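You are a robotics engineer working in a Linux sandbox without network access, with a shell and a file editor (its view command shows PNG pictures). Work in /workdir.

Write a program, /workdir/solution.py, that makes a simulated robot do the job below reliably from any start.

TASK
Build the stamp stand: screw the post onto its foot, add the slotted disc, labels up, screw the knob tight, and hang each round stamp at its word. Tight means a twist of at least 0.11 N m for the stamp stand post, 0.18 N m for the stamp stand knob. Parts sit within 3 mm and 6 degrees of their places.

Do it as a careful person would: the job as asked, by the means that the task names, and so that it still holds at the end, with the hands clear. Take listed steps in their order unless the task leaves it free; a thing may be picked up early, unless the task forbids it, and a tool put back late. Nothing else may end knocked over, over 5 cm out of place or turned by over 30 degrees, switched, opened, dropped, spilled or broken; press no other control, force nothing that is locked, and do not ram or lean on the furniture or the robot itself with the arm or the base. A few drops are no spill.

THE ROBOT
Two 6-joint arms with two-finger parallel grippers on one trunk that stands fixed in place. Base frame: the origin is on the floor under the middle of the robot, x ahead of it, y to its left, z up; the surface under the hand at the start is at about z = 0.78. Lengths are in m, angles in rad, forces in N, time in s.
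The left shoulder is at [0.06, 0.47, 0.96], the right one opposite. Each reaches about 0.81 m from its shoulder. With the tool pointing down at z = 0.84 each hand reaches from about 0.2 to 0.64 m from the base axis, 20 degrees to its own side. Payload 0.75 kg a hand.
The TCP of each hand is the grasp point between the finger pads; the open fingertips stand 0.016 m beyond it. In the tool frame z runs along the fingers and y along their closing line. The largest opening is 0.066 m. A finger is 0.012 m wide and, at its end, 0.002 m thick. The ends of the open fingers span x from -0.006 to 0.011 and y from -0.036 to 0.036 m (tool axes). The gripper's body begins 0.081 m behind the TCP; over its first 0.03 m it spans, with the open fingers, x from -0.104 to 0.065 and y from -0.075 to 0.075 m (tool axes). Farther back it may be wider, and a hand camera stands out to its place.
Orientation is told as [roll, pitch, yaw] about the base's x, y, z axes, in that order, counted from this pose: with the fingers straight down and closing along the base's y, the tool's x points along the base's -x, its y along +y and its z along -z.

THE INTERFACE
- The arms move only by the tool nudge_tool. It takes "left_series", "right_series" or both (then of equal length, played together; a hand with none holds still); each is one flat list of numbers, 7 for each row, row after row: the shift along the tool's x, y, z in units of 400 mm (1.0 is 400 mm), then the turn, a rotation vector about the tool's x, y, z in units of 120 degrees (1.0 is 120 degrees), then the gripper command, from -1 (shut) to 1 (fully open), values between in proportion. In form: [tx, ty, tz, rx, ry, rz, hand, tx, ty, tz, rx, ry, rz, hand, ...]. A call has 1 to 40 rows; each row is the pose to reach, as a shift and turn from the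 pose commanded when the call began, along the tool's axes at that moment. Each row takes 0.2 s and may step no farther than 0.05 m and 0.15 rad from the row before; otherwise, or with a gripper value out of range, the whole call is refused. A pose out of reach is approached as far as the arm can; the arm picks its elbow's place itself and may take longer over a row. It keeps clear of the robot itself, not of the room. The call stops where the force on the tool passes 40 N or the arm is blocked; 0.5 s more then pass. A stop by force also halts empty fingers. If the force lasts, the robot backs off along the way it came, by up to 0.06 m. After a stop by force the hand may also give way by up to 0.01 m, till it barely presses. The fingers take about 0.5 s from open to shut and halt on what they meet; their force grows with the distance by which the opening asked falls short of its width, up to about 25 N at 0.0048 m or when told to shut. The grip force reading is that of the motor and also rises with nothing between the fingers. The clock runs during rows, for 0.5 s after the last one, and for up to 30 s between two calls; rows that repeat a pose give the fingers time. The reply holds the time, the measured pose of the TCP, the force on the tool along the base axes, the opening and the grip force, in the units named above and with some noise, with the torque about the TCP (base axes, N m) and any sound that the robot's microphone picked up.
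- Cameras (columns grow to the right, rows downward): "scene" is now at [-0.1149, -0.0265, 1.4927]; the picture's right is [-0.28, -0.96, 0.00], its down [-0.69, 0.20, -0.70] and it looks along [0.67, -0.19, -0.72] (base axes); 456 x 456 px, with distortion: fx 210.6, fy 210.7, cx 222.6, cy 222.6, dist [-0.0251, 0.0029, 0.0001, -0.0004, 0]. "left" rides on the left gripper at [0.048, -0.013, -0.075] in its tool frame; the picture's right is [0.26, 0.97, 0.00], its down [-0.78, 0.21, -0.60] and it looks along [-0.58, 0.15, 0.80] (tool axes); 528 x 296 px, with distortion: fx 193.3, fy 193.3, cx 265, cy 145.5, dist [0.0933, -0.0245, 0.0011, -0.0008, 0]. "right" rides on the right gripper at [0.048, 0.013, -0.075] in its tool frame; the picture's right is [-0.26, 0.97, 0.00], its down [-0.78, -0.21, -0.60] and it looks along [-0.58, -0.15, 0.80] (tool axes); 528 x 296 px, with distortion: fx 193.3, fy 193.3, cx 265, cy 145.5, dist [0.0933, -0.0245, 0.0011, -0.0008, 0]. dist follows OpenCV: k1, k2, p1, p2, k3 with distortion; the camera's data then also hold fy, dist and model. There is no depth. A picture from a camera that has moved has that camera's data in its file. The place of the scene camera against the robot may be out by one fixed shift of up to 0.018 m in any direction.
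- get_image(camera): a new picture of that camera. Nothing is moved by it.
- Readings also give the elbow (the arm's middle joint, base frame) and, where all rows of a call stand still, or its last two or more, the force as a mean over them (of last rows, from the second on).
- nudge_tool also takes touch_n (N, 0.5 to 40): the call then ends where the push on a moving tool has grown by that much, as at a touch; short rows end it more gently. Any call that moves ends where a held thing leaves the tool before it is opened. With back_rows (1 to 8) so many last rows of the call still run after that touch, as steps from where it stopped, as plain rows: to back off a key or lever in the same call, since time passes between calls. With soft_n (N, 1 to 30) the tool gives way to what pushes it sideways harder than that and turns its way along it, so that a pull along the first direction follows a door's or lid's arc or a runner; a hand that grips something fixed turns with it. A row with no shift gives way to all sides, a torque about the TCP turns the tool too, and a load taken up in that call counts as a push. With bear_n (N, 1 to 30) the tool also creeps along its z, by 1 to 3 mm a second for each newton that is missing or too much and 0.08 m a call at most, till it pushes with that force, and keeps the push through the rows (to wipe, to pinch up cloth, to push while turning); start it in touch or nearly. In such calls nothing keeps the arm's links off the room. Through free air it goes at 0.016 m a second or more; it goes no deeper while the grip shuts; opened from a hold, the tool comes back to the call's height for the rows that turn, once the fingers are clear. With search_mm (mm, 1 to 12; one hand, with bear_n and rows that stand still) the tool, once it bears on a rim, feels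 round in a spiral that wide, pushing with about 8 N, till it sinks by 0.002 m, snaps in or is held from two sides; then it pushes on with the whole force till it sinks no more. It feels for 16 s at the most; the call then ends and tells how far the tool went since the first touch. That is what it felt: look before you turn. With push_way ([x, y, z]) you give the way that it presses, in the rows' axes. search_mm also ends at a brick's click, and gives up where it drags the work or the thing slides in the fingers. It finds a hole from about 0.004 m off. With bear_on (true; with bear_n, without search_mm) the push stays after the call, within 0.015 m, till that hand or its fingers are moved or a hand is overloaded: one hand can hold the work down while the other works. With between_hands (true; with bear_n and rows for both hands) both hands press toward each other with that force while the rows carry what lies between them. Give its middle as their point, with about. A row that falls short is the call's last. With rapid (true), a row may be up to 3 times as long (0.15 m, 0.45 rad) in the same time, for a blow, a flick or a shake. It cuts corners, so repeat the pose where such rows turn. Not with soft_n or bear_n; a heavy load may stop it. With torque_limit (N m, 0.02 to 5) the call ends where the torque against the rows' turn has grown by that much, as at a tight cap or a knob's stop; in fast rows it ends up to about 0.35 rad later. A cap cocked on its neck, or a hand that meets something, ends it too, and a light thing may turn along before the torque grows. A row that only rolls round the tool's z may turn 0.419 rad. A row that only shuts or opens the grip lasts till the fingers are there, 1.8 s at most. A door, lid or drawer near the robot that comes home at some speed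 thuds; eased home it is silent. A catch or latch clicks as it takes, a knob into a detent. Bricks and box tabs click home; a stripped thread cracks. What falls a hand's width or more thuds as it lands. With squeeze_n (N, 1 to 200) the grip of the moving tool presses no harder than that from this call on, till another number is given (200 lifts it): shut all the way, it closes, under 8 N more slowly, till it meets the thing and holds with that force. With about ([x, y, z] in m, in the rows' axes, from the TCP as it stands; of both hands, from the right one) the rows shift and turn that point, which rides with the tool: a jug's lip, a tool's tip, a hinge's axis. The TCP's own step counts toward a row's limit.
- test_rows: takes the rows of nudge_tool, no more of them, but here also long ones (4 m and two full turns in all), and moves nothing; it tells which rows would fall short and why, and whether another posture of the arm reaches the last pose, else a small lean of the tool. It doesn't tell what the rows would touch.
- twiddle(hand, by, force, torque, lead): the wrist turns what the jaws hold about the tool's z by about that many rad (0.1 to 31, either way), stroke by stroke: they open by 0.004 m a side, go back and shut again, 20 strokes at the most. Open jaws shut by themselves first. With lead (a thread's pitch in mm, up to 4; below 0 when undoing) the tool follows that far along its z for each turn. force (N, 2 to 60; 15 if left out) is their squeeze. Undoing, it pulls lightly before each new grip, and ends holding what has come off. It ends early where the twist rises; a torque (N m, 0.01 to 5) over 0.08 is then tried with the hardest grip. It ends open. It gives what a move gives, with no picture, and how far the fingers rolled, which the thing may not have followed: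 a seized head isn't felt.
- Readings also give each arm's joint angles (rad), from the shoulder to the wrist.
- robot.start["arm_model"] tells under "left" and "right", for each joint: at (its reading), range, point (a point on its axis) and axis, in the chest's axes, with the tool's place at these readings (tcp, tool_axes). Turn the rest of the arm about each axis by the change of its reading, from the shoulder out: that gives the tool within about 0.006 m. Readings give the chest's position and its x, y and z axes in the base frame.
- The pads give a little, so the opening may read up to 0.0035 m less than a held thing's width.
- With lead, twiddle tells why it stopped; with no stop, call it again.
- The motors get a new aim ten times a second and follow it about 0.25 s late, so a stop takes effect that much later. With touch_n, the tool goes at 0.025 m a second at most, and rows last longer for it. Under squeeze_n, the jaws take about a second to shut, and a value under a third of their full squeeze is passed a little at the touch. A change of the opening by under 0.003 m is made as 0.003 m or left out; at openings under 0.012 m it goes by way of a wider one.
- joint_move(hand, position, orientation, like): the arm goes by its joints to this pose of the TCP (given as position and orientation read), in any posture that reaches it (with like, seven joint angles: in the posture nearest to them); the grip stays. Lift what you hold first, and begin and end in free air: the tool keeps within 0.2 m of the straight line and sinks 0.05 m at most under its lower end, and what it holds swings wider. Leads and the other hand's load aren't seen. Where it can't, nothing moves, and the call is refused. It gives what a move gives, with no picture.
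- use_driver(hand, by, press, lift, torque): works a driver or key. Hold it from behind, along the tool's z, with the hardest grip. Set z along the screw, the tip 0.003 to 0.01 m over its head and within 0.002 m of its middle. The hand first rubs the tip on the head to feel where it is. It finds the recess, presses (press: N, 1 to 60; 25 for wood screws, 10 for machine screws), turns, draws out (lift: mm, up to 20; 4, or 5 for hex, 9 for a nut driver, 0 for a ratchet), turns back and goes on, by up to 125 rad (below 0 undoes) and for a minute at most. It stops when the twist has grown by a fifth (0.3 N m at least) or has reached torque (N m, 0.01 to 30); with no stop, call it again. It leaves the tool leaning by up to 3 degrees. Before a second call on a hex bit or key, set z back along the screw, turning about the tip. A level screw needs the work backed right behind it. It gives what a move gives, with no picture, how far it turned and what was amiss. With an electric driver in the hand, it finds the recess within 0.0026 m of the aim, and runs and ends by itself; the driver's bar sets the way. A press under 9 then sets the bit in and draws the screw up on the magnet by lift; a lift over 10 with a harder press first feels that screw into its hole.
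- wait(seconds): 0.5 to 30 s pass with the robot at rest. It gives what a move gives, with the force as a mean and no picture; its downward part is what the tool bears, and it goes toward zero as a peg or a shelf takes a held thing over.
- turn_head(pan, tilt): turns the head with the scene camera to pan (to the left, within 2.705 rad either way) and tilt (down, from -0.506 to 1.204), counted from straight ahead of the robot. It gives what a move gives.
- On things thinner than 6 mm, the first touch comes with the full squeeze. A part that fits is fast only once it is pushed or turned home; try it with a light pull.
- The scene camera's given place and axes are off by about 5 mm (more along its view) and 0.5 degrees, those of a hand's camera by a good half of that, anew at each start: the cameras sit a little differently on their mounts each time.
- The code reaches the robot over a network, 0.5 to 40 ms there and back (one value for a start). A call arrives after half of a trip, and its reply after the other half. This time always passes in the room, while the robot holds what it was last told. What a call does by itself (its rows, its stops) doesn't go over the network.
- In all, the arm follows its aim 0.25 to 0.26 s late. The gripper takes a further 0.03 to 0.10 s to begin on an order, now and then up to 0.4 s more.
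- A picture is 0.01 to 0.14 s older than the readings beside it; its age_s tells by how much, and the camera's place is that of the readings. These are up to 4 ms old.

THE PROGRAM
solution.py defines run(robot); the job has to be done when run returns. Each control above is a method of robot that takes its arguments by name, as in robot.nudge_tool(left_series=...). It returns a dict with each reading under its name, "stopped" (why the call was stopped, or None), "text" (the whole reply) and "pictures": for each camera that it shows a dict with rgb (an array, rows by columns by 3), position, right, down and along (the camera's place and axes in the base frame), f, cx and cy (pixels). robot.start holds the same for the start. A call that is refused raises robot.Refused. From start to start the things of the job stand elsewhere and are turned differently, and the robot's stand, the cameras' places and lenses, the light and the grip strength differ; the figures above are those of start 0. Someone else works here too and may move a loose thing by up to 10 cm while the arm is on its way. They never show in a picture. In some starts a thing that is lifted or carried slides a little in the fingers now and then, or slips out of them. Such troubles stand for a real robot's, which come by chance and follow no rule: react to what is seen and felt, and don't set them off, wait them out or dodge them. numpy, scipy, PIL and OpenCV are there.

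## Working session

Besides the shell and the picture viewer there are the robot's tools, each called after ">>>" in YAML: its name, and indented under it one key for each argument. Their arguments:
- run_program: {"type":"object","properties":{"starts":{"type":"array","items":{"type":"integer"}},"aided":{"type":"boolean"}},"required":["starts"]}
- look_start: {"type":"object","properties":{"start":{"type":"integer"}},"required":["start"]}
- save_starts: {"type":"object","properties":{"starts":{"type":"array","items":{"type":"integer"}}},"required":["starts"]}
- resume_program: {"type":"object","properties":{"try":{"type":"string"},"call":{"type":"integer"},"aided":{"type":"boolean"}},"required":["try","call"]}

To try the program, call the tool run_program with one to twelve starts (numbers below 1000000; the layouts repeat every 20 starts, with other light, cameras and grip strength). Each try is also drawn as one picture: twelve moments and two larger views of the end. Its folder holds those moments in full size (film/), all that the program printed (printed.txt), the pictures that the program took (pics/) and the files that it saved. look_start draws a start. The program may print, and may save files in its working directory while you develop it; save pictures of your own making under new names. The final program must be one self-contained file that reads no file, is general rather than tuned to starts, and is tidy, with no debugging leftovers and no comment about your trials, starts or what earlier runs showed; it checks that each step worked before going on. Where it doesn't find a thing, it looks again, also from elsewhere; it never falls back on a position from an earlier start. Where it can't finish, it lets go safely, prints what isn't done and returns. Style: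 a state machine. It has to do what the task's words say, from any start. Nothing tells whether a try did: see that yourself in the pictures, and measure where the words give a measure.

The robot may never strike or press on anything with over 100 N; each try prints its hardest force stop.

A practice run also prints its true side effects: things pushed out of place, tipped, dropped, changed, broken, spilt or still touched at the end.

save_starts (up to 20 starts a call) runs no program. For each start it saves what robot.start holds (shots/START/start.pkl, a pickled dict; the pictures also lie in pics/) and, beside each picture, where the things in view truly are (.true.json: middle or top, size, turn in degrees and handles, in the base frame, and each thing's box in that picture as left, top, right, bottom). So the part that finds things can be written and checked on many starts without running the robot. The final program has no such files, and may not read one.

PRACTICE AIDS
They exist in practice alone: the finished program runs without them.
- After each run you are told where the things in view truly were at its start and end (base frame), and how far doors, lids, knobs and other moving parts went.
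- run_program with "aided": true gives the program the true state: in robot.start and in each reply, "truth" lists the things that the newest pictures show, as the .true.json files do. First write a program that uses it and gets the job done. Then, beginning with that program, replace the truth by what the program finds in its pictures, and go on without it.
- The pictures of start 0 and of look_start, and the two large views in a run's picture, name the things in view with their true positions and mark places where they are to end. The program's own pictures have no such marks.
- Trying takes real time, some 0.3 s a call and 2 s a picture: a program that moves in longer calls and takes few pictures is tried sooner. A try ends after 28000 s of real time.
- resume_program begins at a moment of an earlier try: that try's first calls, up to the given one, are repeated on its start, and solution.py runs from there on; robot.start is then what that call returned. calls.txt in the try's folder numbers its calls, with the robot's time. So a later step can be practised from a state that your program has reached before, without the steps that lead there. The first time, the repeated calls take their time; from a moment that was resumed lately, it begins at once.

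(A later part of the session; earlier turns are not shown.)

```bash
cd /workdir; cat src/f_bench.py
```

```text
from e_room import *  # BUILD
# ---------------------------------------------------------------- looking and handling

# Views of the desk: the place looked at (x, y), and the hand's yaw and lean in degrees.
SURVEY = {
    "left": ((0.25, -0.1, 0, -10), (0.4, 0.0, 0, -10), (0.4, 0.05, 30, -10), (0.55, 0.05, 90, -10),
             (0.4, 0.1, 60, -10), (0.4, 0.08, 10, 20), (0.25, 0.2, -90, -10), (0.35, 0.2, -120, -10)),
    "right": ((0.4, -0.45, -120, -10), (0.45, -0.4, -90, -10), (0.55, -0.05, -90, -10), (0.45, -0.4, -60, -10),
              (0.4, -0.45, -30, -10), (0.4, -0.25, -30, -10), (0.25, -0.1, 0, -10), (0.35, -0.25, 30, 20),
              (0.4, -0.3, 60, -10), (0.35, -0.35, 120, -10), (0.4, -0.35, 150, -10), (0.4, -0.25, 150, -10),
              (0.4, -0.15, 150, -10)),
}
PARKED = {"left": tool_pose((0.27, 0.36, 1.05), -0.4), "right": tool_pose((0.28, -0.48, 1.05), 0.0)}
CLOSE_UP = [0.005, 0.005, 0.0015, 0.01, 0.01, 0.05]
HELD = [0.001, 0.001, 0.001, 0.015, 0.03, 0.05]     # the spreads of a part that has stayed put in the fingers
SLIPPED = [0.003, 0.003, 0.003, 0.03, 0.06, 0.05]
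PADS = frame(None, (0.003, 0, Fingers.TIP - 0.003))  # what a held part swings about


def called(name):
    return f"the {name} stamp" if name in WORDS else f"the {name}"


class Lost(Trouble):
    """A part is not where it was."""

    def __init__(self, name):
        super().__init__(f"{called(name)} is not where it was")
        self.name = name


class Bench:
    """Both arms at the desk: finding parts, picking them up and setting them down."""

    def __init__(self, robot):
        self.left, self.right = self.arms = Arm(robot, "left"), Arm(robot, "right")
        self.room = Room()
        self.area = []     # places where parts have stood; the desk between them is free to use
        self.origins = {}  # where each part was last picked up
        self.missed = {}   # where a part has failed to show since then

    # ------------------------------------------------------------ getting about

    def balls(self, arm):
        hand = hand_balls(max(arm.opening, arm.aimed_opening))
        return np.vstack([hand, part_balls(arm.held, arm.hold)]) if arm.held else hand

    def aloft(self, arm, pose):
        return self.room.aloft(pose, self.balls(arm))

    def park(self, arm):
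        if apart(arm.pose, PARKED[arm.side]) > 0.03:
            arm.regain_track()
            arm.move(self.aloft(arm, arm.pose), PARKED[arm.side])

    def travel(self, arm, pose):
        """Goes up clear of all parts, across and down to the pose, the other arm out of the way."""
        self.park(self.left if arm is self.right else self.right)
        arm.regain_track()
        if apart(arm.pose, pose) < 0.005 and arm.miss(at_height(pose, arm.pose[2, 3])) < 0.008:
            arm.move(pose, speed=SLOW)
        else:
            arm.move(self.aloft(arm, arm.pose), self.aloft(arm, pose), pose)

    # ------------------------------------------------------------ looking

    def views(self, arm, outlooks, distance=0.28, z=DESK_Z + 0.03):
        found, hand = [], hand_balls(FULL_OPENING)
        arm.aimed_opening = 0.0 if arm.held else FULL_OPENING
        for x, y, yaw, lean in outlooks:
            pose = arm.view_pose(np.array([x, y, z]), np.radians(yaw), np.radians(lean), distance)
            if pose is not None and self.area:
                pose = shifted(pose, [-self.room.trespass(apply(pose, hand[:, :3]), hand[:, 3]), 0, 0])
            if pose is not None and arm.reaches(pose):
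                self.travel(arm, pose)
                found.append(self.look_at_held(arm) if arm.held else arm.look())
        return found

    def survey(self):
        return [view for arm in self.arms for view in self.views(arm, SURVEY[arm.side])]

    def views_round(self, middle, radius, distance):
        """Views from four sides of places on a circle, a little above this middle."""
        arm = self.left if middle[1] > 0 else self.right
        yaws = arm.linkage.heading(middle) + np.radians([-135, -45, 45, 135])
        outlooks = [(*(middle[:2] + radius * spokes(yaw)[0][:2]), np.degrees(yaw), -10) for yaw in yaws]
        return self.views(arm, outlooks, distance, middle[2] + 0.02)

    def calibrate(self, views):
        """Finds the arms' errors from the fingers and from parts that several views show."""
        calibration = Calibration(self.arms)
        for arm in self.arms:
            sights = [Sight(view, Fingers(view.opening), inverse(arm.mount), [0.004] * 3 + [0.005] * 3, 20)
                      for view in views if view.arm is arm]
            for sight in sorted(sights, key=lambda sight: -sight.support)[:3]:
                calibration.add(None, sight)
        calibration.solve()
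        for view in views:
            view.mask_fingers()
        for names, slack in ((("disc", "foot", *WORDS[:8]), 0.025), (tuple(FACES), 0.004)):
            calibration.forget_parts()
            for name, (place, sights) in find_all(names, views, slack).items():
                calibration.places[name] = place
                for sight in sights:
                    calibration.add(name, sight)
            calibration.solve()
        for name, place in calibration.places.items():
            self.room.put(name, place)
            self.area.append(place[:2, 3])

    def find_on_desk(self, name, views):
        """Looks for a part apart from all the others, and again from near by if in doubt; returns its place or None."""
        taken = [(middle, radius + 0.004) for middle, radius in self.room.footprints(but=name)]
        plan = Plan(high=(self.room.back + 0.1, 0.42))
        for _ in range(2):
            merit, place = find_loose(name, views, plan, taken)
            log("refind", name, merit, place is not None and place[:3, 2:].T, truth(name))  # BUILD
            if merit < CONVINCING / 2:
                break
            middle, radius = footprint(name, place)
            if merit < CERTAIN:
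                near = Plan(middle - radius - 0.05, middle + radius + 0.05)
                merit, place = find_loose(name, self.views_round(np.r_[middle, DESK_Z], 0.0, 0.27), near, taken)
                log("closer", name, merit, place is not None and place[:3, 2:].T, truth(name))  # BUILD
            if merit > (CERTAIN if middle[0] > self.room.back + 0.02 else CONVINCING + 0.05):
                return place
            taken.append((middle, radius))
        return None

    def sight(self, view, name, reach=0.005):
        """Fits a part about at its place, leaving out what other parts may cover."""
        expected = self.room.places[name]
        others = {other: place for other, place in self.room.places.items() if other != name}
        offsets = [0 * UP] if name == "disc" else [0 * UP, *(0.6 * reach * spokes(np.arange(4) * np.pi / 2)[0])]
        return best_sight(view.without(others, above=top_of(name, expected) - 0.01), name,
                          [shifted(expected, offset) for offset in offsets], LYING if lies(expected) else CLOSE_UP, reach)

    def locate(self, view, name, reach=0.005):
        """Corrects a part's place from a picture taken near it.

        A part that does not show is lost, unless a search has already found it at this same place."""
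        sight, expected = self.sight(view, name, reach), self.room.places[name]
        log("locate", name, sight, expected)  # BUILD
        found_again = name in self.missed and apart(self.missed[name], expected) < 0.004
        if sight.count >= 14 and sight.convincing:
            place = sight.place
            self.room.places[name] = place if lies(place) else standing(place[:2, 3], place[2, 3], yaw_of(place))
        elif sight.count >= 14 and not found_again:
            self.missed[name] = expected
            raise Lost(name)
        return self.room.places[name]

    def look_at_held(self, arm, strict=False):
        """Measures how the part lies in the fingers, where it may have slid or swung; returns the picture."""
        if not self.grips(arm, arm.held):
            raise Trouble(f"{called(arm.held)} has left the fingers")
        view = arm.look()
        places = [shifted(arm.pose @ PADS @ frame(rot_y(swing)) @ inverse(PADS) @ arm.hold, -slide * UP)
                  for slide in (0, 0.005, 0.01) for swing in (0, -0.06, 0.06, -0.13, 0.13, -0.22, 0.22)]
        sight = best_sight(view, arm.held, places, SLIPPED, 0.004, sight_of(view, arm.held, places[0], HELD, 0.001))
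        log("held", arm.held, sight, arm.pose @ arm.hold)  # BUILD
        if sight.convincing:
            arm.hold = arm.mount @ sight.pose
        elif strict:
            raise Trouble(f"{called(arm.held)} does not lie in the fingers as it was gripped")
        return view.without({arm.held: arm.pose @ arm.hold})

    # ------------------------------------------------------------ picking up and setting down

    @staticmethod
    def grips(arm, name):
        return -0.005 < arm.opening - GRIPS[name][1] < 0.002

    def close_on(self, arm, name):
        arm.set_opening(0.0)
        if not self.grips(arm, name):
            log("opening", arm.opening)  # BUILD
            raise Lost(name)

    def grip(self, arm, name, pose):
        """Grips the part as planned, following any small shift of it."""
        planned = inverse(self.room.places[name]) @ pose
        arm.aimed_opening = gape(name)
        self.travel(arm, backed_off(pose))
        pose = self.locate(arm.look(), name) @ planned
        arm.move(backed_off(pose, HOVER / 2), pose, speed=SLOW)
        arm.settle(self.locate(arm.look(), name, 0.003) @ planned, 0.0012)
        log("grip", name, between(self.room.places[name] @ planned, arm.pose) * 1000, truth(name))  # BUILD
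        self.close_on(arm, name)
        self.origins[name] = self.room.places.pop(name)
        self.missed.pop(name, None)
        arm.held, arm.hold = name, inverse(arm.pose) @ self.origins[name]
        arm.hold[1, 3] = 0.0
        if name != "disc":
            arm.hold = arm.hold @ frame(rot_z(np.arctan2(-arm.hold[1, 0], arm.hold[1, 1])))

    def pick(self, arm, name, pose):
        self.grip(arm, name, pose)
        arm.move(shifted(arm.pose, 0.004 * UP), backed_off(arm.pose), speed=SLOW)

    def let_go(self, arm, place):
        """Opens the fingers round the part, which rests at this place, and draws them back."""
        name, arm.held = arm.held, None
        self.room.places[name] = frame(rot_z(yaw_of(arm.pose @ arm.hold)), place[:3, 3])
        arm.set_opening(gape(name))
        arm.back_off(HOVER)

    def set_down(self, arm, spot, pose):
        """Stands the held part at the spot, the hand turned as in this pose."""
        name = arm.held
        self.travel(arm, backed_off(pose))
        self.look_at_held(arm)
        pose = upright_hand(pose, arm.hold, spot)
        arm.move(shifted(pose, 0.005 * UP), speed=SLOW)
        arm.move(shifted(pose, -0.001 * UP), speed=SLOW, free=False)
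        self.let_go(arm, spot)
        self.locate(arm.look(), name)

    def put_back(self, arm):
        """Stands the held part where it came from, or as near to that as the hand can."""
        name, origin = arm.held, standing(self.origins[arm.held][:2, 3])
        for spot in (origin, *self.free_spots(name, origin)):
            cost, pose = self.room.best_yaw(arm, name, Goal(spot), arm.lean)
            if cost < np.inf:
                return self.set_down(arm, spot, pose)
        raise Trouble(f"there is no room to set down {called(name)}")

    def free_spots(self, name, here, keep_off=()):
        """Places within the parts' area, but outside these circles, where the part could stand; the nearest first."""
        xy = Plan(np.min(self.area, axis=0), np.max(self.area, axis=0)).xy[::8, ::8].reshape(-1, 2)
        others = [(middle, radius + SHAPES[name].radius + 0.016) for middle, radius in self.room.footprints(but=name)]
        for middle, radius in (*others, *keep_off):
            xy = xy[np.linalg.norm(xy - middle, axis=1) > radius]
        return sorted(map(standing, xy), key=lambda spot: apart(spot, here))

    def plan_shift(self, name, goals, keep_off, limit):
        """A way for either arm to stand the part where the right hand can take it well for these goals.

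        Returns the arm, its poses at both ends and the new place, or None."""
        here, best = self.room.places[name], (limit, None)
        firsts = [(lean_cost(lean) + cost, arm, lean, pose)
                  for arm in self.arms for lean in (RIGHTING_LEANS if lies(here) else LEANS)
                  for cost, pose in [self.room.best_yaw(arm, name, Goal(here), lean)]]
        least = cheapest(*firsts)[0] + (self.room.best_grasp(self.right, name, *goals)[0] if goals else 0.0)
        for spot in self.free_spots(name, here, keep_off):
            carry = 4 * apart(spot, here)
            if least + carry < best[0]:
                limit = best[0] - cheapest(*firsts)[0] - carry
                onward = self.room.best_grasp(self.right, name, Goal(spot), *goals, limit=limit)[0]
                for first, arm, lean, pose in firsts:
                    if first + carry + onward < best[0]:
                        second, end = self.room.best_yaw(arm, name, Goal(spot), lean)
                        best = cheapest(best, (first + second + carry + onward, (arm, pose, end, spot)))
        return best[1]

    def shift(self, name, goals, keep_off, limit):
        """Carries out the best such way; tells whether there was one."""
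        plan = self.plan_shift(name, goals, keep_off, limit)
        if plan:
            arm, pose, end, spot = plan
            log("shift", name, arm.side, spot[:2, 3], 180 - np.degrees(tilt_of(pose)))  # BUILD
            self.pick(arm, name, pose)
            self.set_down(arm, spot, end)
        return bool(plan)
```

```bash
cd /workdir; cat src/d_arm.py; cat src/a_base.py
```

```text
from c_find import *  # BUILD
# ---------------------------------------------------------------- moving an arm

FULL_OPENING = 0.066
FAST, SLOW = 0.17, 0.05  # m/s


class Trouble(Exception):
    """A step did not go as planned."""


class Arm:
    """One arm. Poses given to it are true ones; it allows for its errors, sag and friction."""
    ROW_TIME = 0.2
    EASY_REACH, FULL_REACH = 0.585, 0.593  # from the shoulder to the wrist
    # A joint rests off its aim by its sag, and trails it by its friction: rad, and rad per N m of weight.
    SAG = np.array([[0, 7, 6.6, 0, 0, 0], [0, 2.2, 0, 22, 5, 0]]) / 1000
    FRICTION = np.array([[2, 6.5, 7.3, 0.8, 1.5, 2], [0, 2.1, 0, 0, 0, 0]]) / 1000
    LEVERS = np.array([0.45, 0.45, 0.35, 0.2, 0.2, 0.07])      # m at the work per rad

    def __init__(self, robot, side):
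        self.robot, self.side = robot, side
        shoulder = [0.06, 0.47 if side == "left" else -0.47, 0.96]
        self.nominal, self.linkage = Linkage(shoulder), Linkage(shoulder)
        picture = robot.start["pictures"][side]
        u, _, v = np.linalg.svd(np.array([picture["right"], picture["down"], picture["along"]]).T)
        self.given_mount = inverse(read_pose(robot.start, side)) @ frame(u @ v, picture["position"])
        self.set_errors(np.zeros(18))
        self.light = None
        self.held, self.hold = None, None  # the part in the fingers and its frame in the tool's
        self.aimed_opening = FULL_OPENING
        self.lag = {-1: np.zeros(6), 1: np.zeros(6)}  # learnt rest of each joint's error, by its way
        self.read(robot.start)
        self.lose_track()

    def set_errors(self, errors):
        self.errors, self.offsets = errors, errors[:6]
        self.linkage.base = self.nominal.base @ nudge(errors[6:12])
        self.mount = self.given_mount @ nudge(errors[12:])

    def read(self, reply):
        """Takes the joint angles that best suit both the joints' and the tool's readings."""
        self.reply = reply
        mirror = -1 if self.side == "left" else 1
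        angles = np.delete(reply[self.side + "_joint angles"], 2) * [mirror, 1, 1, mirror, 1, mirror]
        tool, axes, points = self.nominal.chain(angles)
        measured = read_pose(reply, self.side)
        J = np.vstack([np.cross(axes, tool[:3, 3] - points).T / 0.0001, axes.T / 0.001, np.eye(6) / 0.0005])
        error = np.r_[(measured - tool)[:3, 3] / 0.0001, rotvec(measured[:3, :3] @ tool[:3, :3].T) / 0.001, np.zeros(6)]
        self.angles = angles + np.linalg.lstsq(J, error, rcond=None)[0]
        self.opening = reply[self.side + "_opening"]

    def pose_at(self, angles):
        return self.linkage.pose(angles + self.offsets)

    def angles_for(self, pose):
        return self.linkage.angles(pose) - self.offsets

    @property
    def pose(self):
        return self.pose_at(self.angles)

    @property
    def lean(self):
        """The hand's lean while the held part is upright."""
        return np.arctan2(-self.hold[0, 2], -self.hold[2, 2])

    def reaches(self, pose):
        return self.bends_to(pose) and not self.linkage.overreach(pose, self.EASY_REACH).any()

    def bends_to(self, pose):
        return self.linkage.within_limits(self.angles_for(pose))

    def drawn_in(self, pose):
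        return shifted(pose, self.linkage.overreach(pose, self.FULL_REACH))

    def view_pose(self, target, yaw, lean, distance):
        """A pose that shows the target just above the fingertips, leaning more where the reach asks it."""
        heading = self.linkage.heading(target)
        eye_to_target = self.mount[:3, 3] + distance * unit(np.array([-0.23, 0, 1]))
        for extra in np.radians(np.arange(0, 51, 5)):
            R = rot(-extra * spokes(heading)[1]) @ tool_pose(target, yaw, lean)[:3, :3]
            pose = frame(R, target - R @ eye_to_target)
            if self.reaches(pose):
                return pose
        return None

    def look(self):
        return View(self.robot.get_image(camera=self.side)["pictures"][self.side], self)

    def aim(self, angles, ways):
        """The command that brings the joints to these angles, each moving its way (-1, 0 or 1)."""
        weight = self.nominal.gravity(angles)
        lag = (self.lag[1] * (1 + ways) + self.lag[-1] * (1 - ways)) / 2
        sag, friction = self.SAG[0] + self.SAG[1] * weight, self.FRICTION[0] + self.FRICTION[1] * abs(weight)
        return self.nominal.pose(angles - sag - lag + ways * friction)

    def lose_track(self):
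        """After a call that moved the robot's aim by itself, that aim is only roughly known."""
        self.command, self.tracking = self.aim(self.angles, np.zeros(6)), False

    def regain_track(self):
        """Gives the robot an absolute aim again; to be called in free air."""
        if not self.tracking:
            self.command = self.aim(self.angles, np.zeros(6))
            R = self.command[:3, :3] @ rot_y(np.pi)
            turn = [np.arctan2(R[2, 1], R[2, 2]), -np.arcsin(R[2, 0]), np.arctan2(R[1, 0], R[0, 0])]
            try:
                self.read(self.robot.joint_move(hand=self.side, position=self.command[:3, 3].tolist(),
                                                orientation=[float(a) for a in turn],
                                                like=list(self.reply[self.side + "_joint angles"])))
                self.tracking = True
            except self.robot.Refused as refusal:
                print(f"The {self.side} arm goes on with a rough aim: {refusal}")

    def send(self, commands, **options):
        """Plays commanded poses as rows; returns why the robot stopped, or None."""
        rows, last = [], self.command
        for command in commands:
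            step = between(last, command)
            count = int(max(np.linalg.norm(step[:3]) / 0.049, np.linalg.norm(step[3:]) / 0.147)) + 1
            rows += [blend(last, command, (k + 1) / count) for k in range(count)]
            last = command
        return self.play(rows, **options)

    def play(self, rows, **options):
        grip = float(np.clip(2 * self.aimed_opening / FULL_OPENING - 1, -1, 1))
        units = np.array([0.4] * 3 + [np.radians(120)] * 3)
        for start in range(0, len(rows), 40):
            part = rows[start:start + 40]
            series = [float(x) for row in part for x in (*between(self.command, row) / units, grip)]
            self.read(self.robot.nudge_tool(**{self.side + "_series": series}, **options))
            self.command = part[-1]
            if self.reply["stopped"] or "bear_n" in options:
                self.lose_track()
                break
        return self.reply["stopped"]

    def leg(self, start, end, speed):
        """Poses along a straight leg, eased at its ends; the wrist rolls the way that it can."""
        def split(M):
            tilt = turn_onto(-UP, M[:3, 2])
            yaw = yaw_of(tilt.T @ M[:3, :3] @ rot_y(np.pi))
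            heading = self.linkage.heading(M[:3, 3])
            return np.r_[M[:3, 3], rotvec(tilt), heading + wrap(yaw - heading)]
        a, b = split(start), split(end)
        seconds = max(np.linalg.norm((b - a)[:3]) / speed, np.linalg.norm((b - a)[3:]) / (3.2 * speed))
        count = int(np.ceil(seconds / self.ROW_TIME + 0.7))
        t = np.arange(1, count + 1) / count
        shares = t - 0.35 * np.sin(2 * np.pi * t) / (2 * np.pi)
        return [self.drawn_in(frame(rot(x[3:6]) @ rot_z(x[6]) @ rot_y(np.pi), x[:3]))
                for x in a + shares[:, None] * (b - a)]

    def follow(self, poses, free=True, **options):
        """Takes the tool through these poses, one a row; in free air it learns from the result."""
        commands, ways, last = [], np.zeros(6), self.angles
        for pose in poses:
            angles = self.angles_for(pose)
            ways = np.where(abs(angles - last) * self.LEVERS > 0.00012, np.sign(angles - last), ways)
            commands.append(self.aim(angles, ways))
            last = angles
        resting = self.aim(last, ways * [1, 0, 0, 1, 1, 1])
        stopped = self.send(commands + [commands[-1], resting], **options)
        if free and self.tracking:
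            gain = 0.6 if len(poses) < 8 else 0.25
            for way, lag in self.lag.items():
                lag += gain * np.clip(self.angles - last, -0.004, 0.004) * (ways == way)
        return stopped

    def move(self, *poses, speed=FAST, free=True, **options):
        path, start = [], self.pose
        for pose in poses:
            path += self.leg(start, pose, speed)
            start = pose
        stopped = self.follow(path, free, **options)
        if stopped:
            raise Trouble(f"the {self.side} arm stopped: {stopped}")

    def miss(self, pose):
        error = between(pose, self.pose)
        return max(np.linalg.norm(error[:3]), 0.08 * np.linalg.norm(error[3:]))

    def settle(self, pose, tolerance=0.0006):
        """Corrects the tool's pose in free air until it is this close."""
        for _ in range(5):
            if self.miss(pose) < tolerance:
                break
            self.move(pose, speed=SLOW)

    def glide(self, start, end, tolerance):
        """Runs from start to end, again until it arrives no more than this to the side."""
        way = unit((end - start)[:3, 3])
        for attempt in range(4):
            if attempt or self.miss(start) > 0.004:
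                self.move(start, speed=SLOW)
            for share in (0.55, 1.0):
                self.move(blend(start, end, share), speed=SLOW)
            if np.linalg.norm(np.cross(way, (self.pose - end)[:3, 3] * [1, 1, 0])) < tolerance * (1 + attempt / 4):
                break
        log("glide", attempt, (self.pose - end)[:3, 3] * 1000)  # BUILD

    def bear_down(self, depth):
        """Presses on what the tool rests on, by aiming this far below it."""
        angles = self.angles_for(shifted(self.pose, -depth * UP))
        self.send([self.aim(angles, np.sign(angles - self.angles) * [0, 1, 1, 0, 0, 0])])

    def ease_off(self):
        self.send([self.aim(self.angles, np.zeros(6)) if self.tracking else shifted(self.command, 0.003 * UP)])

    def set_opening(self, opening, **options):
        self.aimed_opening = opening
        return self.send([self.command], **options)

    def roll(self, angle, step=0.41, **options):
        """Rolls the tool about its own axis, by step rad a row at most; returns why it stopped."""
        count = int(abs(angle) / step) + 1
        return self.play([self.command @ frame(rot_z(angle * (k + 1) / count)) for k in range(count)], **options)

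    def push(self, step):
        """Shifts the tool by a short step, also where the robot's aim is only roughly known."""
        goal = shifted(self.pose, step)
        if self.tracking:
            self.move(goal, speed=SLOW * 1.5)
        else:
            step = self.drawn_in(goal)[:3, 3] - self.pose[:3, 3]
            self.send([shifted(self.command, step * share) for share in (0.15, 0.4, 0.7, 1, 1)])

    def back_off(self, distance):
        self.push(-distance * self.pose[:3, 2])

    def rest(self, seconds):
        self.read(self.robot.wait(seconds=seconds))

    def twist(self, readings=1):
        """The mean torque (N m) with which the hand turns its work clockwise."""
        moments = [self.reply[self.side + "_moment"][2]]
        while len(moments) < readings:
            self.rest(0.5)
            moments.append(self.reply[self.side + "_moment"][2])
        return np.mean(moments)
"""Builds the stamp stand: post on the foot, slotted disc, knob, and ten stamps at their words.

The parts are found by colour and located by fitting their outlines to the hand cameras'
pictures. The same fits calibrate both arms. A state machine (class Job) does the steps.
"""
import collections
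import copy
import enum
import itertools

import cv2
import numpy as np
from scipy.optimize import linear_sum_assignment

from devlog import log, truth, checkpoint  # BUILD

DESK_Z = 0.78
UP = np.array([0.0, 0.0, 1.0])


# ---------------------------------------------------------------- rigid motions

def rot(vector):
    """Rotation matrix of a rotation vector."""
    return cv2.Rodrigues(np.asarray(vector, float))[0]


def rot_y(angle):
    return rot([0, angle, 0])


def rot_z(angle):
    return rot([0, 0, angle])


def rotvec(R):
    """Rotation vector of a rotation matrix."""
    v = np.array([R[2, 1] - R[1, 2], R[0, 2] - R[2, 0], R[1, 0] - R[0, 1]]) / 2
    return v if np.trace(R) > 2.9999 else cv2.Rodrigues(np.ascontiguousarray(R))[0].ravel()


def frame(R=None, p=(0, 0, 0)):
    M = np.eye(4)
    if R is not None:
        M[:3, :3] = R
    M[:3, 3] = p
    return M


def inverse(M):
    return frame(M[:3, :3].T, -M[:3, :3].T @ M[:3, 3])


def apply(M, points):
    return points @ M[:3, :3].T + M[:3, 3]


def nudge(x):
    """Frame of a shift x[:3] and a turn x[3:]."""
    return frame(rot(x[3:]), x[:3])


def between(A, B):
    """Shift and turn from frame A to frame B, along A's axes."""
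    D = inverse(A) @ B
    return np.r_[D[:3, 3], rotvec(D[:3, :3])]


def shifted(M, by):
    return frame(M[:3, :3], M[:3, 3] + by)


def at_height(M, z):
    return frame(M[:3, :3], [M[0, 3], M[1, 3], z])


def unit(v):
    return v / (np.linalg.norm(v, axis=-1, keepdims=True) + 1e-12)


def wrap(angle):
    return (angle + np.pi) % (2 * np.pi) - np.pi


def turn_onto(a, b):
    """The least rotation that takes the direction a to the direction b."""
    axis = np.cross(a, b)
    return rot(unit(axis) * np.arctan2(np.linalg.norm(axis), a @ b))


def tilt_of(M):
    return np.arccos(np.clip(M[2, 2], -1, 1))


def yaw_of(M):
    return np.arctan2(M[1, 0], M[0, 0])


def apart(A, B):
    """Level distance between two frames."""
    return np.linalg.norm(A[:2, 3] - B[:2, 3])


def standing(xy, z=DESK_Z, yaw=0.0):
    return frame(rot_z(yaw), [xy[0], xy[1], z])


def tool_pose(p, yaw, lean=0.0):
    """Fingers down, the hand's camera looking toward yaw, the fingertips leaning that way."""
    return frame(rot_z(yaw) @ rot_y(np.pi - lean), p)


def blend(A, B, share):
    return A @ nudge(between(A, B) * share)


# ---------------------------------------------------------------- arm geometry

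class Linkage:
    """Waist, shoulder, elbow, forearm roll, wrist pitch and wrist roll of one arm."""
    UPPER_ARM = np.array([0.05955, 0.0, 0.3])
    FOREARM = 0.3
    HAND = 0.2
    AXES = (2, 1, 1, 2, 1, 2)
    LOW = np.array([-3.0, -1.7, 0.16, -2.9, 0.15, -2.95])
    HIGH = np.array([3.0, 1.17, 3.0, 2.9, 2.14, 2.95])

    def __init__(self, shoulder):
        self.base = frame(None, shoulder)

    def chain(self, q):
        """The tool's frame, and each joint's axis and a point on it."""
        links = (0 * UP, self.UPPER_ARM, self.FOREARM * UP, 0 * UP, 0 * UP, self.HAND * UP)
        R, p, axes, points = self.base[:3, :3], self.base[:3, 3], [], []
        for angle, axis, link in zip(q, self.AXES, links):
            axes.append(R[:, axis])
            points.append(p)
            R = R @ (rot_y(angle) if axis == 1 else rot_z(angle))
            p = p + R @ link
        return frame(R, p), np.array(axes), np.array(points)

    def pose(self, q):
        return self.chain(q)[0]

    def angles(self, M):
        """Joint angles for a tool frame, the elbow up; the arm is stretched if that is too far."""
        M = inverse(self.base) @ M
        w = M[:3, 3] - self.HAND * M[:3, 2]
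        upper, bend = np.linalg.norm(self.UPPER_ARM), np.arctan2(*self.UPPER_ARM[::2])
        cos = (w @ w - upper ** 2 - self.FOREARM ** 2) / (2 * upper * self.FOREARM)
        elbow = np.arccos(np.clip(cos, -1, 1))
        shoulder = np.arctan2(np.hypot(w[0], w[1]), w[2]) - np.arctan2(
            self.FOREARM * np.sin(elbow), upper + self.FOREARM * np.cos(elbow))
        waist = np.arctan2(w[1], w[0])
        W = (rot_z(waist) @ rot_y(shoulder + elbow)).T @ M[:3, :3]
        return np.array([waist, shoulder - bend, elbow + bend, np.arctan2(W[1, 2], W[0, 2]),
                         np.arccos(np.clip(W[2, 2], -1, 1)), np.arctan2(W[2, 1], -W[2, 0])])

    def within_limits(self, q):
        return bool(np.all(q > self.LOW) and np.all(q < self.HIGH))

    def overreach(self, M, reach):
        """The level shift toward the shoulder that brings the wrist within this reach."""
        wrist = M[:3, 3] - self.HAND * M[:3, 2] - self.base[:3, 3]
        level = np.linalg.norm(wrist[:2])
        excess = level - np.sqrt(max(reach ** 2 - wrist[2] ** 2, 0))
        return -max(excess, 0) * np.r_[wrist[:2] / level, 0]

    def gravity(self, q):
        """The torque of the arm's own weight on each joint."""
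        tool, axes, points = self.chain(q)
        masses = ((0.8, (points[1] + points[2]) / 2, 2), (0.8, (points[2] + points[4]) / 2, 4),
                  (0.75, apply(tool, np.array([-0.01, 0, -0.11])), 6))
        return sum((np.cross(middle - points, -9.81 * mass * UP) * axes).sum(1) * (np.arange(6) < borne_by)
                   for mass, middle, borne_by in masses)

    def heading(self, p):
        return np.arctan2(p[1] - self.base[1, 3], p[0] - self.base[0, 3])


def read_pose(reply, side):
    roll, pitch, yaw = reply[side + "_orientation"]
    R = rot_z(yaw) @ rot_y(pitch) @ rot([roll, 0, 0]) @ rot_y(np.pi)
    return frame(R, reply[side + "_position"])
```

```bash
cd /workdir; cat src/b_vision.py
```

```text
from a_base import *  # BUILD
# ---------------------------------------------------------------- pictures

WOOD = np.array([0.92, 0.69, 0.45])
# Ranges of hue (degrees), saturation and brightness of each material, in light that shows the desk as WOOD.
PAINTS = {
    "void": [((-14, 11), (0.28, 2), (0.3, 9))],
    "rush": [((13, 28), (0.3, 2), (1.12, 9)), ((14, 33), (0.58, 2), (1.02, 9)), ((16, 30), (0.72, 2), (0.5, 9))],
    "due": [((43, 62), (0.4, 2), (0.3, 9)), ((38, 68), (0.62, 2), (0.6, 9))],
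    "posted": [((95, 160), (0.15, 2), (0.2, 9))],
    "sent": [((165, 197), (0.25, 2), (0.2, 9))],
    "copy": [((210, 238), (0.3, 2), (0.2, 9))],
    "audit": [((248, 292), (0.22, 2), (0.2, 9))],
    "draft": [((305, 348), (0.14, 0.6), (0.7, 9)), ((300, 352), (0.14, 0.4), (1.05, 9))],
    "final": [(None, (-1, 0.2), (1.02, 9))],
    "credit": [(None, (-1, 0.27), (-1, 0.98))],
    "black": [(None, (-1, 0.27), (-1, 0.85))],
    "steel": [(None, (-1, 0.27), (0.3, 9))],
    "plate": [(None, (-1, 0.18), (0.65, 9))],
    "finger": [(None, (-1, 2), (-1, 0.42))],
}
WORDS = tuple(PAINTS)[:10]


def window(x, limits, soft):
    return np.clip(np.minimum(x - limits[0], limits[1] - x) / soft + 0.5, 0, 1)


def within(hsv, hues, saturations, values):
    """How well each pixel keeps within these ranges, from 0 to 1."""
    like = window(hsv[1], saturations, 0.12) * window(hsv[2], values, 0.2)
    if hues:
        middle, half = (hues[0] + hues[1]) / 2, (hues[1] - hues[0]) / 2
        like *= window((hsv[0] - middle + 180) % 360 - 180, (-half, half), half / 2)
    return like.astype(np.float32)


class View:
    """One picture of a hand's camera, with the arm's state when it was taken."""

    def __init__(self, picture, arm):
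        self.arm, self.angles, self.opening, self.held = arm, arm.angles.copy(), arm.opening, arm.held
        self.rgb = picture["rgb"]  # BUILD
        self.shape = picture["rgb"].shape[:2]
        self.focal = np.array([picture["f"], picture.get("fy", picture["f"])])
        self.centre = np.array([picture["cx"], picture["cy"]])
        self.lens = np.array(picture.get("dist", np.zeros(5)), float)
        self.paint, self.paint_map = None, None
        self.mask_fingers()
        self.balance(picture["rgb"].astype(np.float32))

    @property
    def camera(self):
        return self.arm.pose_at(self.angles) @ self.arm.mount

    def pixels(self, points):
        """Where points given in the camera's frame show in the picture."""
        depth = np.maximum(points[..., 2], 1e-3)
        x, y = points[..., 0] / depth, points[..., 1] / depth
        k1, k2, p1, p2, k3 = self.lens
        r2 = np.minimum(x * x + y * y, 3.5)
        gain = 1 + r2 * (k1 + r2 * (k2 + r2 * k3))
        bent = (x * gain + 2 * p1 * x * y + p2 * (r2 + 2 * x * x),
                y * gain + 2 * p2 * x * y + p1 * (r2 + 2 * y * y))
        return np.clip(np.stack(bent, -1), -9, 9) * self.focal + self.centre

    def project(self, points):
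        return self.pixels(apply(inverse(self.camera), points))

    @staticmethod
    def sample(image, uv, method=cv2.INTER_LINEAR):
        grid = uv.reshape(-1, uv.shape[-2], 2).astype(np.float32)
        values = cv2.remap(image, grid, None, method, borderMode=cv2.BORDER_CONSTANT)
        return values.reshape(uv.shape[:-1] + image.shape[2:])

    def inside(self):
        return np.pad(np.ones(np.array(self.shape) - 4, np.float32), 2)

    def mask_fingers(self):
        """self.clear is 1 where the picture shows the room and not the hand."""
        self.clear = self.inside()
        self.clear[int(0.8 * self.shape[0]):] = 0
        for corners in Fingers(self.opening).blocks():
            self.hide(apply(inverse(self.arm.mount), corners))

    def hide(self, points):
        """Masks the convex body with these points, given in the camera's frame."""
        hull = cv2.convexHull(np.round(self.pixels(points)).astype(np.int32))
        cv2.fillConvexPoly(self.clear, hull, 0)
        cv2.polylines(self.clear, [hull], True, 0, 5)

    def without(self, parts, above=0.0):
        """A copy in which those cylinders of these parts (name: place) are masked that reach above this height."""
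        view, to_camera = copy.copy(self), inverse(self.camera)
        view.clear = self.clear.copy()
        for name, place in parts.items():
            for points in hoops(name, 0.008):
                seen = apply(to_camera @ place, points)
                seen = seen[np.hypot(seen[:, 0], seen[:, 1]) < 2.2 * seen[:, 2]]
                if len(seen) and apply(place, points)[:, 2].max() > above:
                    view.hide(seen)
        return view

    def balance(self, rgb):
        """Takes the colour of the light from the desk's wood, or from the last picture of it."""
        hue, saturation, value = cv2.split(cv2.cvtColor(rgb, cv2.COLOR_RGB2HSV))
        wooden = (abs(hue - 31) < 9) & (saturation > 0.35) & (value > 60) & (self.clear > 0)
        if wooden.sum() > 4000 or self.arm.light is None and wooden.any():
            self.arm.light = np.median(rgb[wooden], axis=0) / WOOD
        light = self.arm.light if self.arm.light is not None else np.full(3, 200.0)
        self.colours = cv2.GaussianBlur(rgb / light.astype(np.float32), (0, 0), 0.6)

    def likeness(self, paint):
        """How much each pixel looks like the material, from 0 to 1."""
        if paint != self.paint:
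            hsv = cv2.split(cv2.cvtColor(self.colours, cv2.COLOR_RGB2HSV))
            self.paint, self.paint_map = paint, np.max([within(hsv, *ranges) for ranges in PAINTS[paint]], axis=0)
        return self.paint_map


# ---------------------------------------------------------------- shapes

class Edges:
    """Points on a shape's edges, each with the edge's way, the way into the part and its paint."""

    def __init__(self):
        self.rows, self.paints = [], []

    def add(self, points, along, inward, paint=None, keep=slice(None)):
        rows = np.hstack(np.broadcast_arrays(points, along, inward))[keep]
        self.rows.append(rows)
        self.paints += [paint or ""] * len(rows)

    def line(self, a, b, count, inward, paint=None):
        a, b = np.asarray(a, float), np.asarray(b, float)
        shares = (np.arange(count)[:, None] + 0.5) / count
        self.add(a + (b - a) * shares, unit(b - a), np.asarray(inward, float), paint)

    def arrays(self):
        rows = np.vstack(self.rows)
        return rows[:, :3], rows[:, 3:6], rows[:, 6:], np.array(self.paints)


def spokes(angles):
    """Radial and tangential directions at these angles."""
    cos, sin = np.cos(angles), np.sin(angles)
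    return np.stack([cos, sin, 0 * cos], -1), np.stack([-sin, cos, 0 * cos], -1)


def seen_past(points, eye, radius, bottom, top):
    """True where the line of sight misses an upright cylinder about the origin."""
    ray = eye - points
    rise = np.where(abs(ray[:, 2]) < 1e-9, 1e-9, ray[:, 2])
    a, b = (bottom - points[:, 2]) / rise, (top - points[:, 2]) / rise
    first, last = np.clip(np.minimum(a, b), 0, 1), np.clip(np.maximum(a, b), 0, 1)
    nearest = -(points[:, :2] * ray[:, :2]).sum(1) / ((ray[:, :2] ** 2).sum(1) + 1e-12)
    passing = points[:, :2] + np.clip(nearest, first, last)[:, None] * ray[:, :2]
    return (last <= first) | (np.linalg.norm(passing, axis=1) > radius)


class Turned:
    """A stack of cylinders: radius, bottom, top, edge rounding (mm), paint, outlines that show."""

    def __init__(self, *pieces):
        self.pieces = [(*(np.array(piece[:4]) / 1000), *piece[4:]) for piece in pieces]
        self.radius = max(piece[0] for piece in self.pieces)
        self.height = max(piece[2] for piece in self.pieces)
        self.solids = [piece[:3] for piece in self.pieces]

    def edges(self, eye):
        found = Edges()
        distance, bearing = np.hypot(eye[0], eye[1]), np.arctan2(eye[1], eye[0])
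        for piece in self.pieces:
            radius, bottom, top, rounding, paint, outlines = piece
            own = Edges()
            count = int(np.clip(radius * 2600, 12, 90))
            out, along = spokes(np.arange(count) * 2 * np.pi / count)
            facing = out @ eye > radius
            for name, z, end in (("top", top, 1), ("bottom", bottom, -1)):
                core = out * (radius - rounding) + UP * (z - end * rounding)
                normal = unit(np.cross(along, eye - core))
                normal *= np.sign((normal * (out + end * UP)).sum(1))[:, None]
                shows = facing != (end * (eye[2] - z) > 0)
                own.add(core + rounding * normal, along, -normal, paint, shows & (name in outlines))
            if "side" in outlines and distance > 1.5 * radius:
                for out in spokes(bearing + np.arccos(radius / distance) * np.array([-1, 1]))[0]:
                    own.line(out * radius + UP * (bottom + rounding), out * radius + UP * (top - rounding),
                             int(np.clip((top - bottom) * 300, 2, 16)), -out, paint)
            points, along, inward, _ = own.arrays()
            shows = np.ones(len(points), bool)
            for other in self.pieces:
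                if other is not piece:
                    shows &= seen_past(points, eye, other[0] + 0.0004, other[1] + 0.0004, other[2] - 0.0004)
            found.add(points, along, inward, paint, shows)
        return found.arrays()


class Disc:
    """The slotted disc; its x axis runs along a label and that label's slot."""
    radius, height = 0.084, 0.02
    PLATE, LIP, HUB = 0.0042, 0.0056, 0.013
    LABEL = (0.02415, 0.0561, 0.00595)
    SLOT = (0.06205, 0.077, 0.00555)
    solids = [(radius, 0.0, LIP), (HUB, 0.0, height)]

    def edges(self, eye):
        found = Edges()
        (near, far, wide), (end, mouth, half) = self.LABEL, self.SLOT
        level = UP * self.PLATE
        for k in range(10):
            x, y = spokes(k * np.pi / 5)
            for side in (-1, 1):
                found.line(level + (near + 0.002) * x + side * wide * y,
                           level + (far - 0.002) * x + side * wide * y, 4, side * y, "plate")
                slant = (side * eye @ y - half) / eye[2]
                if slant > -0.15:
                    edge = level * (slant > 0) + side * half * y
                    found.line(edge + (end + 0.002) * x, edge + mouth * x, 5, side * y, "plate")
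            found.line(level + far * x - 0.004 * y, level + far * x + 0.004 * y, 2, x, "plate")
            found.line(level + near * x - 0.004 * y, level + near * x + 0.004 * y, 2, -x)
            if eye @ x < end:
                found.line(level + end * x - 0.0035 * y, level + end * x + 0.0035 * y, 2, -x, "plate")
            out, along = spokes((k + 0.5) * np.pi / 5 + np.array([-0.15, -0.07, 0.07, 0.15]))
            found.add(out * self.radius + UP * self.LIP, along, -out, "plate", out @ eye < 0.07)
        points, along, inward, paints = found.arrays()
        shows = seen_past(points, eye, 0.016, 0, 0.04)
        return points[shows], along[shows], inward[shows], paints[shows]


class Fingers:
    """The two fingers, in the tool's frame."""
    TIP = 0.016

    def __init__(self, opening):
        self.half = opening / 2

    def corner(self, side, near, outer, back):
        x = 0.0083 + 0.2 * back if near else -0.0015 - 0.357 * back
        y = 0.002 + 0.438 * back if outer else 0.099 * back
        return np.array([x, side * (self.half + y), self.TIP - back])

    def blocks(self):
        return [np.array([self.corner(side, near, outer, back) for near in (0, 1) for outer in (0, 1)
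                          for back in (0, 0.02, 0.04, 0.055, 0.068)]) for side in (-1, 1)]

    def edges(self, eye):
        found = Edges()
        for side in (-1, 1):
            found.line(self.corner(side, 1, 1, 0.003), self.corner(side, 1, 1, 0.036), 12, [-1, 0, 0], "finger")
            if side * eye[1] < self.half - 0.005:
                found.line(self.corner(side, 0, 0, 0.003), self.corner(side, 0, 0, 0.036), 12, [0, side, 0], "finger")
                a, b = self.corner(side, 0, 0, 0), self.corner(side, 1, 0, 0)
                found.line(0.85 * a + 0.15 * b, 0.15 * a + 0.85 * b, 6, [0, side, 0], "finger")
        return found.arrays()


def stamp_head(word):
    return 10.6, 51, 69.4, 0.7, word, "top side bottom"


STAMP_BODY = (13.5, 1.4, 16.4, 0.6, None, "top side bottom"), (4.2, 16.4, 51, 0, None, "side")
SHAPES = {word: Turned(*STAMP_BODY, stamp_head(word)) for word in WORDS}
HEADS = {word: Turned(stamp_head(word)) for word in WORDS}  # what shows of a stamp that hangs
SHAPES["foot"] = Turned((55.6, 0, 13.8, 2.8, "black", "top side bottom"), (14.8, 13.8, 22.5, 0.3, None, "top"),
                        (3.6, 22.5, 34.3, 0.7, None, "top side"))
SHAPES["post"] = Turned((9.9, 0, 84, 0.3, None, "top side bottom"), (3.9, 84, 116, 2.3, "steel", "top side"))
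SHAPES["knob"] = Turned((15, 0, 18, 1, "black", "top side bottom"))
SHAPES["disc"] = Disc()


def lies(place):
    return tilt_of(place) > 0.8


def hangs(name, place):
    return name in WORDS and not lies(place) and place[2, 3] > DESK_Z + 0.04


def footprint(name, place):
    """The middle and the radius of the circle that a part covers on the desk."""
    half = place[:2, 2] * SHAPES[name].height / 2
    return place[:2, 3] + half, SHAPES[name].radius + np.linalg.norm(half)


def hoops(name, spacing=1.0):
    """Points on rings round each cylinder of a part."""
    out = spokes(np.arange(16) * np.pi / 8)[0]
    return [np.vstack([radius * out + z * UP for z in np.linspace(bottom, top, int((top - bottom) / spacing) + 2)])
            for radius, bottom, top in SHAPES[name].solids]


def top_of(name, place):
    return apply(place, np.vstack(hoops(name)))[:, 2].max()


# ---------------------------------------------------------------- fitting a shape to a picture

class Sight:
    """A shape fitted to one picture: its frame in the camera's, and how well that is known.

    outline is the share of its edges that the picture bears out; support also asks for their paint."""

    def __init__(self, view, shape, guess, spread, reach=6):
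        """guess is the shape's frame in the camera's, spread its uncertainty along its own axes,
        and reach how many pixels it may be off."""
        self.view, self.shape, self.pose = view, shape, guess
        self.count, self.outline, self.support = 0, 0.0, 0.0
        self.weight, self.pull = np.zeros((6, 6)), np.zeros(6)
        self.mask = view.inside() if isinstance(shape, Fingers) else view.clear
        prior = np.diag(1 / np.asarray(spread, float) ** 2)
        if not self.trace():
            return
        residual = self.normals @ self.best_shift(reach)
        self.measure(self.uv + residual[:, None] * self.normals, np.ones(len(residual)), 3.0)
        self.improve(guess, prior)
        for span in (3.0, 2.0, 1.5):
            if not self.trace():
                return
            targets, clearness, painted = self.match(span)
            strength = clearness * (1 + painted) / 2
            for tolerance in (span / 2, span / 3, span / 4):
                self.measure(targets, strength, tolerance)
                self.improve(guess, prior)
        self.measure(targets, strength, 0.4)
        hits = abs(self.misses) < 0.8
        self.hits = strength * hits  # BUILD
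        self.count, self.outline, self.support = len(hits), np.mean(clearness * hits), np.mean(strength * hits)

    @property
    def place(self):
        return self.view.camera @ self.pose

    @property
    def merit(self):
        return (self.outline + self.support) / 2

    @property
    def convincing(self):
        return self.merit > 0.475

    def trace(self):
        """Projects the edges that show; the normals point into the part."""
        points, along, inward, paints = self.shape.edges(inverse(self.pose)[:3, 3])
        if len(points) < 8:
            return False
        uv, ahead, within = (self.view.pixels(apply(self.pose, points + step * 1e-4)) for step in (0, along, inward))
        normals = unit((ahead - uv)[:, ::-1] * [1, -1])
        normals *= np.where(((within - uv) * normals).sum(1) < 0, -1, 1)[:, None]
        shows = (self.view.sample(self.mask, uv) > 0.99) & (apply(self.pose, points)[:, 2] > 0.02)
        self.points, self.uv, self.normals, self.paints = points[shows], uv[shows], normals[shows], paints[shows]
        self.shown = shows.mean()
        return shows.sum() >= 8

    def paint_share(self, uv):
        """How well the colour just inside each place uv[point, trial] suits its edge."""
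        share = np.ones(uv.shape[:2], np.float32)
        for paint in set(self.paints) - {""}:
            rows = self.paints == paint
            inner = uv[rows] + 2.0 * self.normals[rows, None]
            share[rows] = self.view.sample(self.view.likeness(paint), inner)
        return share

    def contrast(self, uv, gap, method=cv2.INTER_LINEAR):
        across = gap * self.normals[:, None]
        a, b = (self.view.sample(self.view.colours, uv + side * across, method) for side in (-1, 1))
        return a - b

    def best_shift(self, reach):
        steps = np.arange(-int(reach), int(reach) + 1.0)
        shifts = np.stack(np.meshgrid(steps, steps), -1).reshape(-1, 2)
        uv = self.uv[:, None] + shifts
        strength = np.sqrt(np.minimum(np.linalg.norm(self.contrast(uv, 1.0), axis=2), 0.4))
        score = (strength * (0.3 + self.paint_share(uv))).mean(0)
        return shifts[np.argmax(score * (1 - 0.1 * (shifts ** 2).sum(1) / reach ** 2))]

    def match(self, span):
        """The nearest edge across each point, how clear it is, and how well its paint suits."""
        steps = np.arange(-span - 0.5, span + 0.51, 0.5)
        uv = self.uv[:, None] + steps[:, None] * self.normals[:, None]
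        along = (self.normals[:, ::-1] * [1, -1])[:, None]
        change = sum(self.contrast(uv + side * along, 0.5, cv2.INTER_CUBIC) for side in (-0.8, 0, 0.8)) / 3
        change = np.linalg.norm(change, axis=2)
        before, peak, after = change[:, :-2], change[:, 1:-1], change[:, 2:]
        offsets = steps[1:-1] + 0.25 * np.clip((before - after) / np.minimum(before - 2 * peak + after, -1e-9), -2, 2)
        share = self.paint_share(uv[:, 1:-1])
        score = np.sqrt(peak) * (0.3 + share) * np.exp(-(offsets / span) ** 2)
        score *= (peak >= before) & (peak > after) & (peak > 0.015)
        best = (np.arange(len(score)), score.argmax(1))
        clearness = (score[best] > 0) * np.minimum(peak[best] / 0.05, 1)
        return self.uv + offsets[best][:, None] * self.normals, clearness, share[best]

    def measure(self, targets, strength, tolerance):
        """The misfit's curvature and slope; blur may move all edges in or out alike."""
        seen = apply(self.pose, self.points)
        uv = self.view.pixels(seen)
        self.misses = ((uv - targets) * self.normals).sum(1)
        slope = np.stack([((self.view.pixels(seen + 1e-5 * axis) - uv) * self.normals).sum(1) / 1e-5
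                          for axis in self.pose[:3, :3].T], 1)
        J = np.hstack([slope, np.cross(self.points, slope), np.ones((len(uv), 1))])
        w = strength / (tolerance ** 2 + self.misses ** 2)
        H, g = J.T @ (J * w[:, None]), J.T @ (w * self.misses)
        blur = H[:6, 6] / (H[6, 6] + 1 / 0.2 ** 2)
        self.weight, self.pull = H[:6, :6] - np.outer(blur, H[6, :6]), g[:6] - blur * g[6]

    def improve(self, guess, prior):
        step = np.linalg.solve(self.weight + prior, self.pull + prior @ between(guess, self.pose))
        self.pose = self.pose @ nudge(-step)
        self.pull = self.pull - self.weight @ step
```

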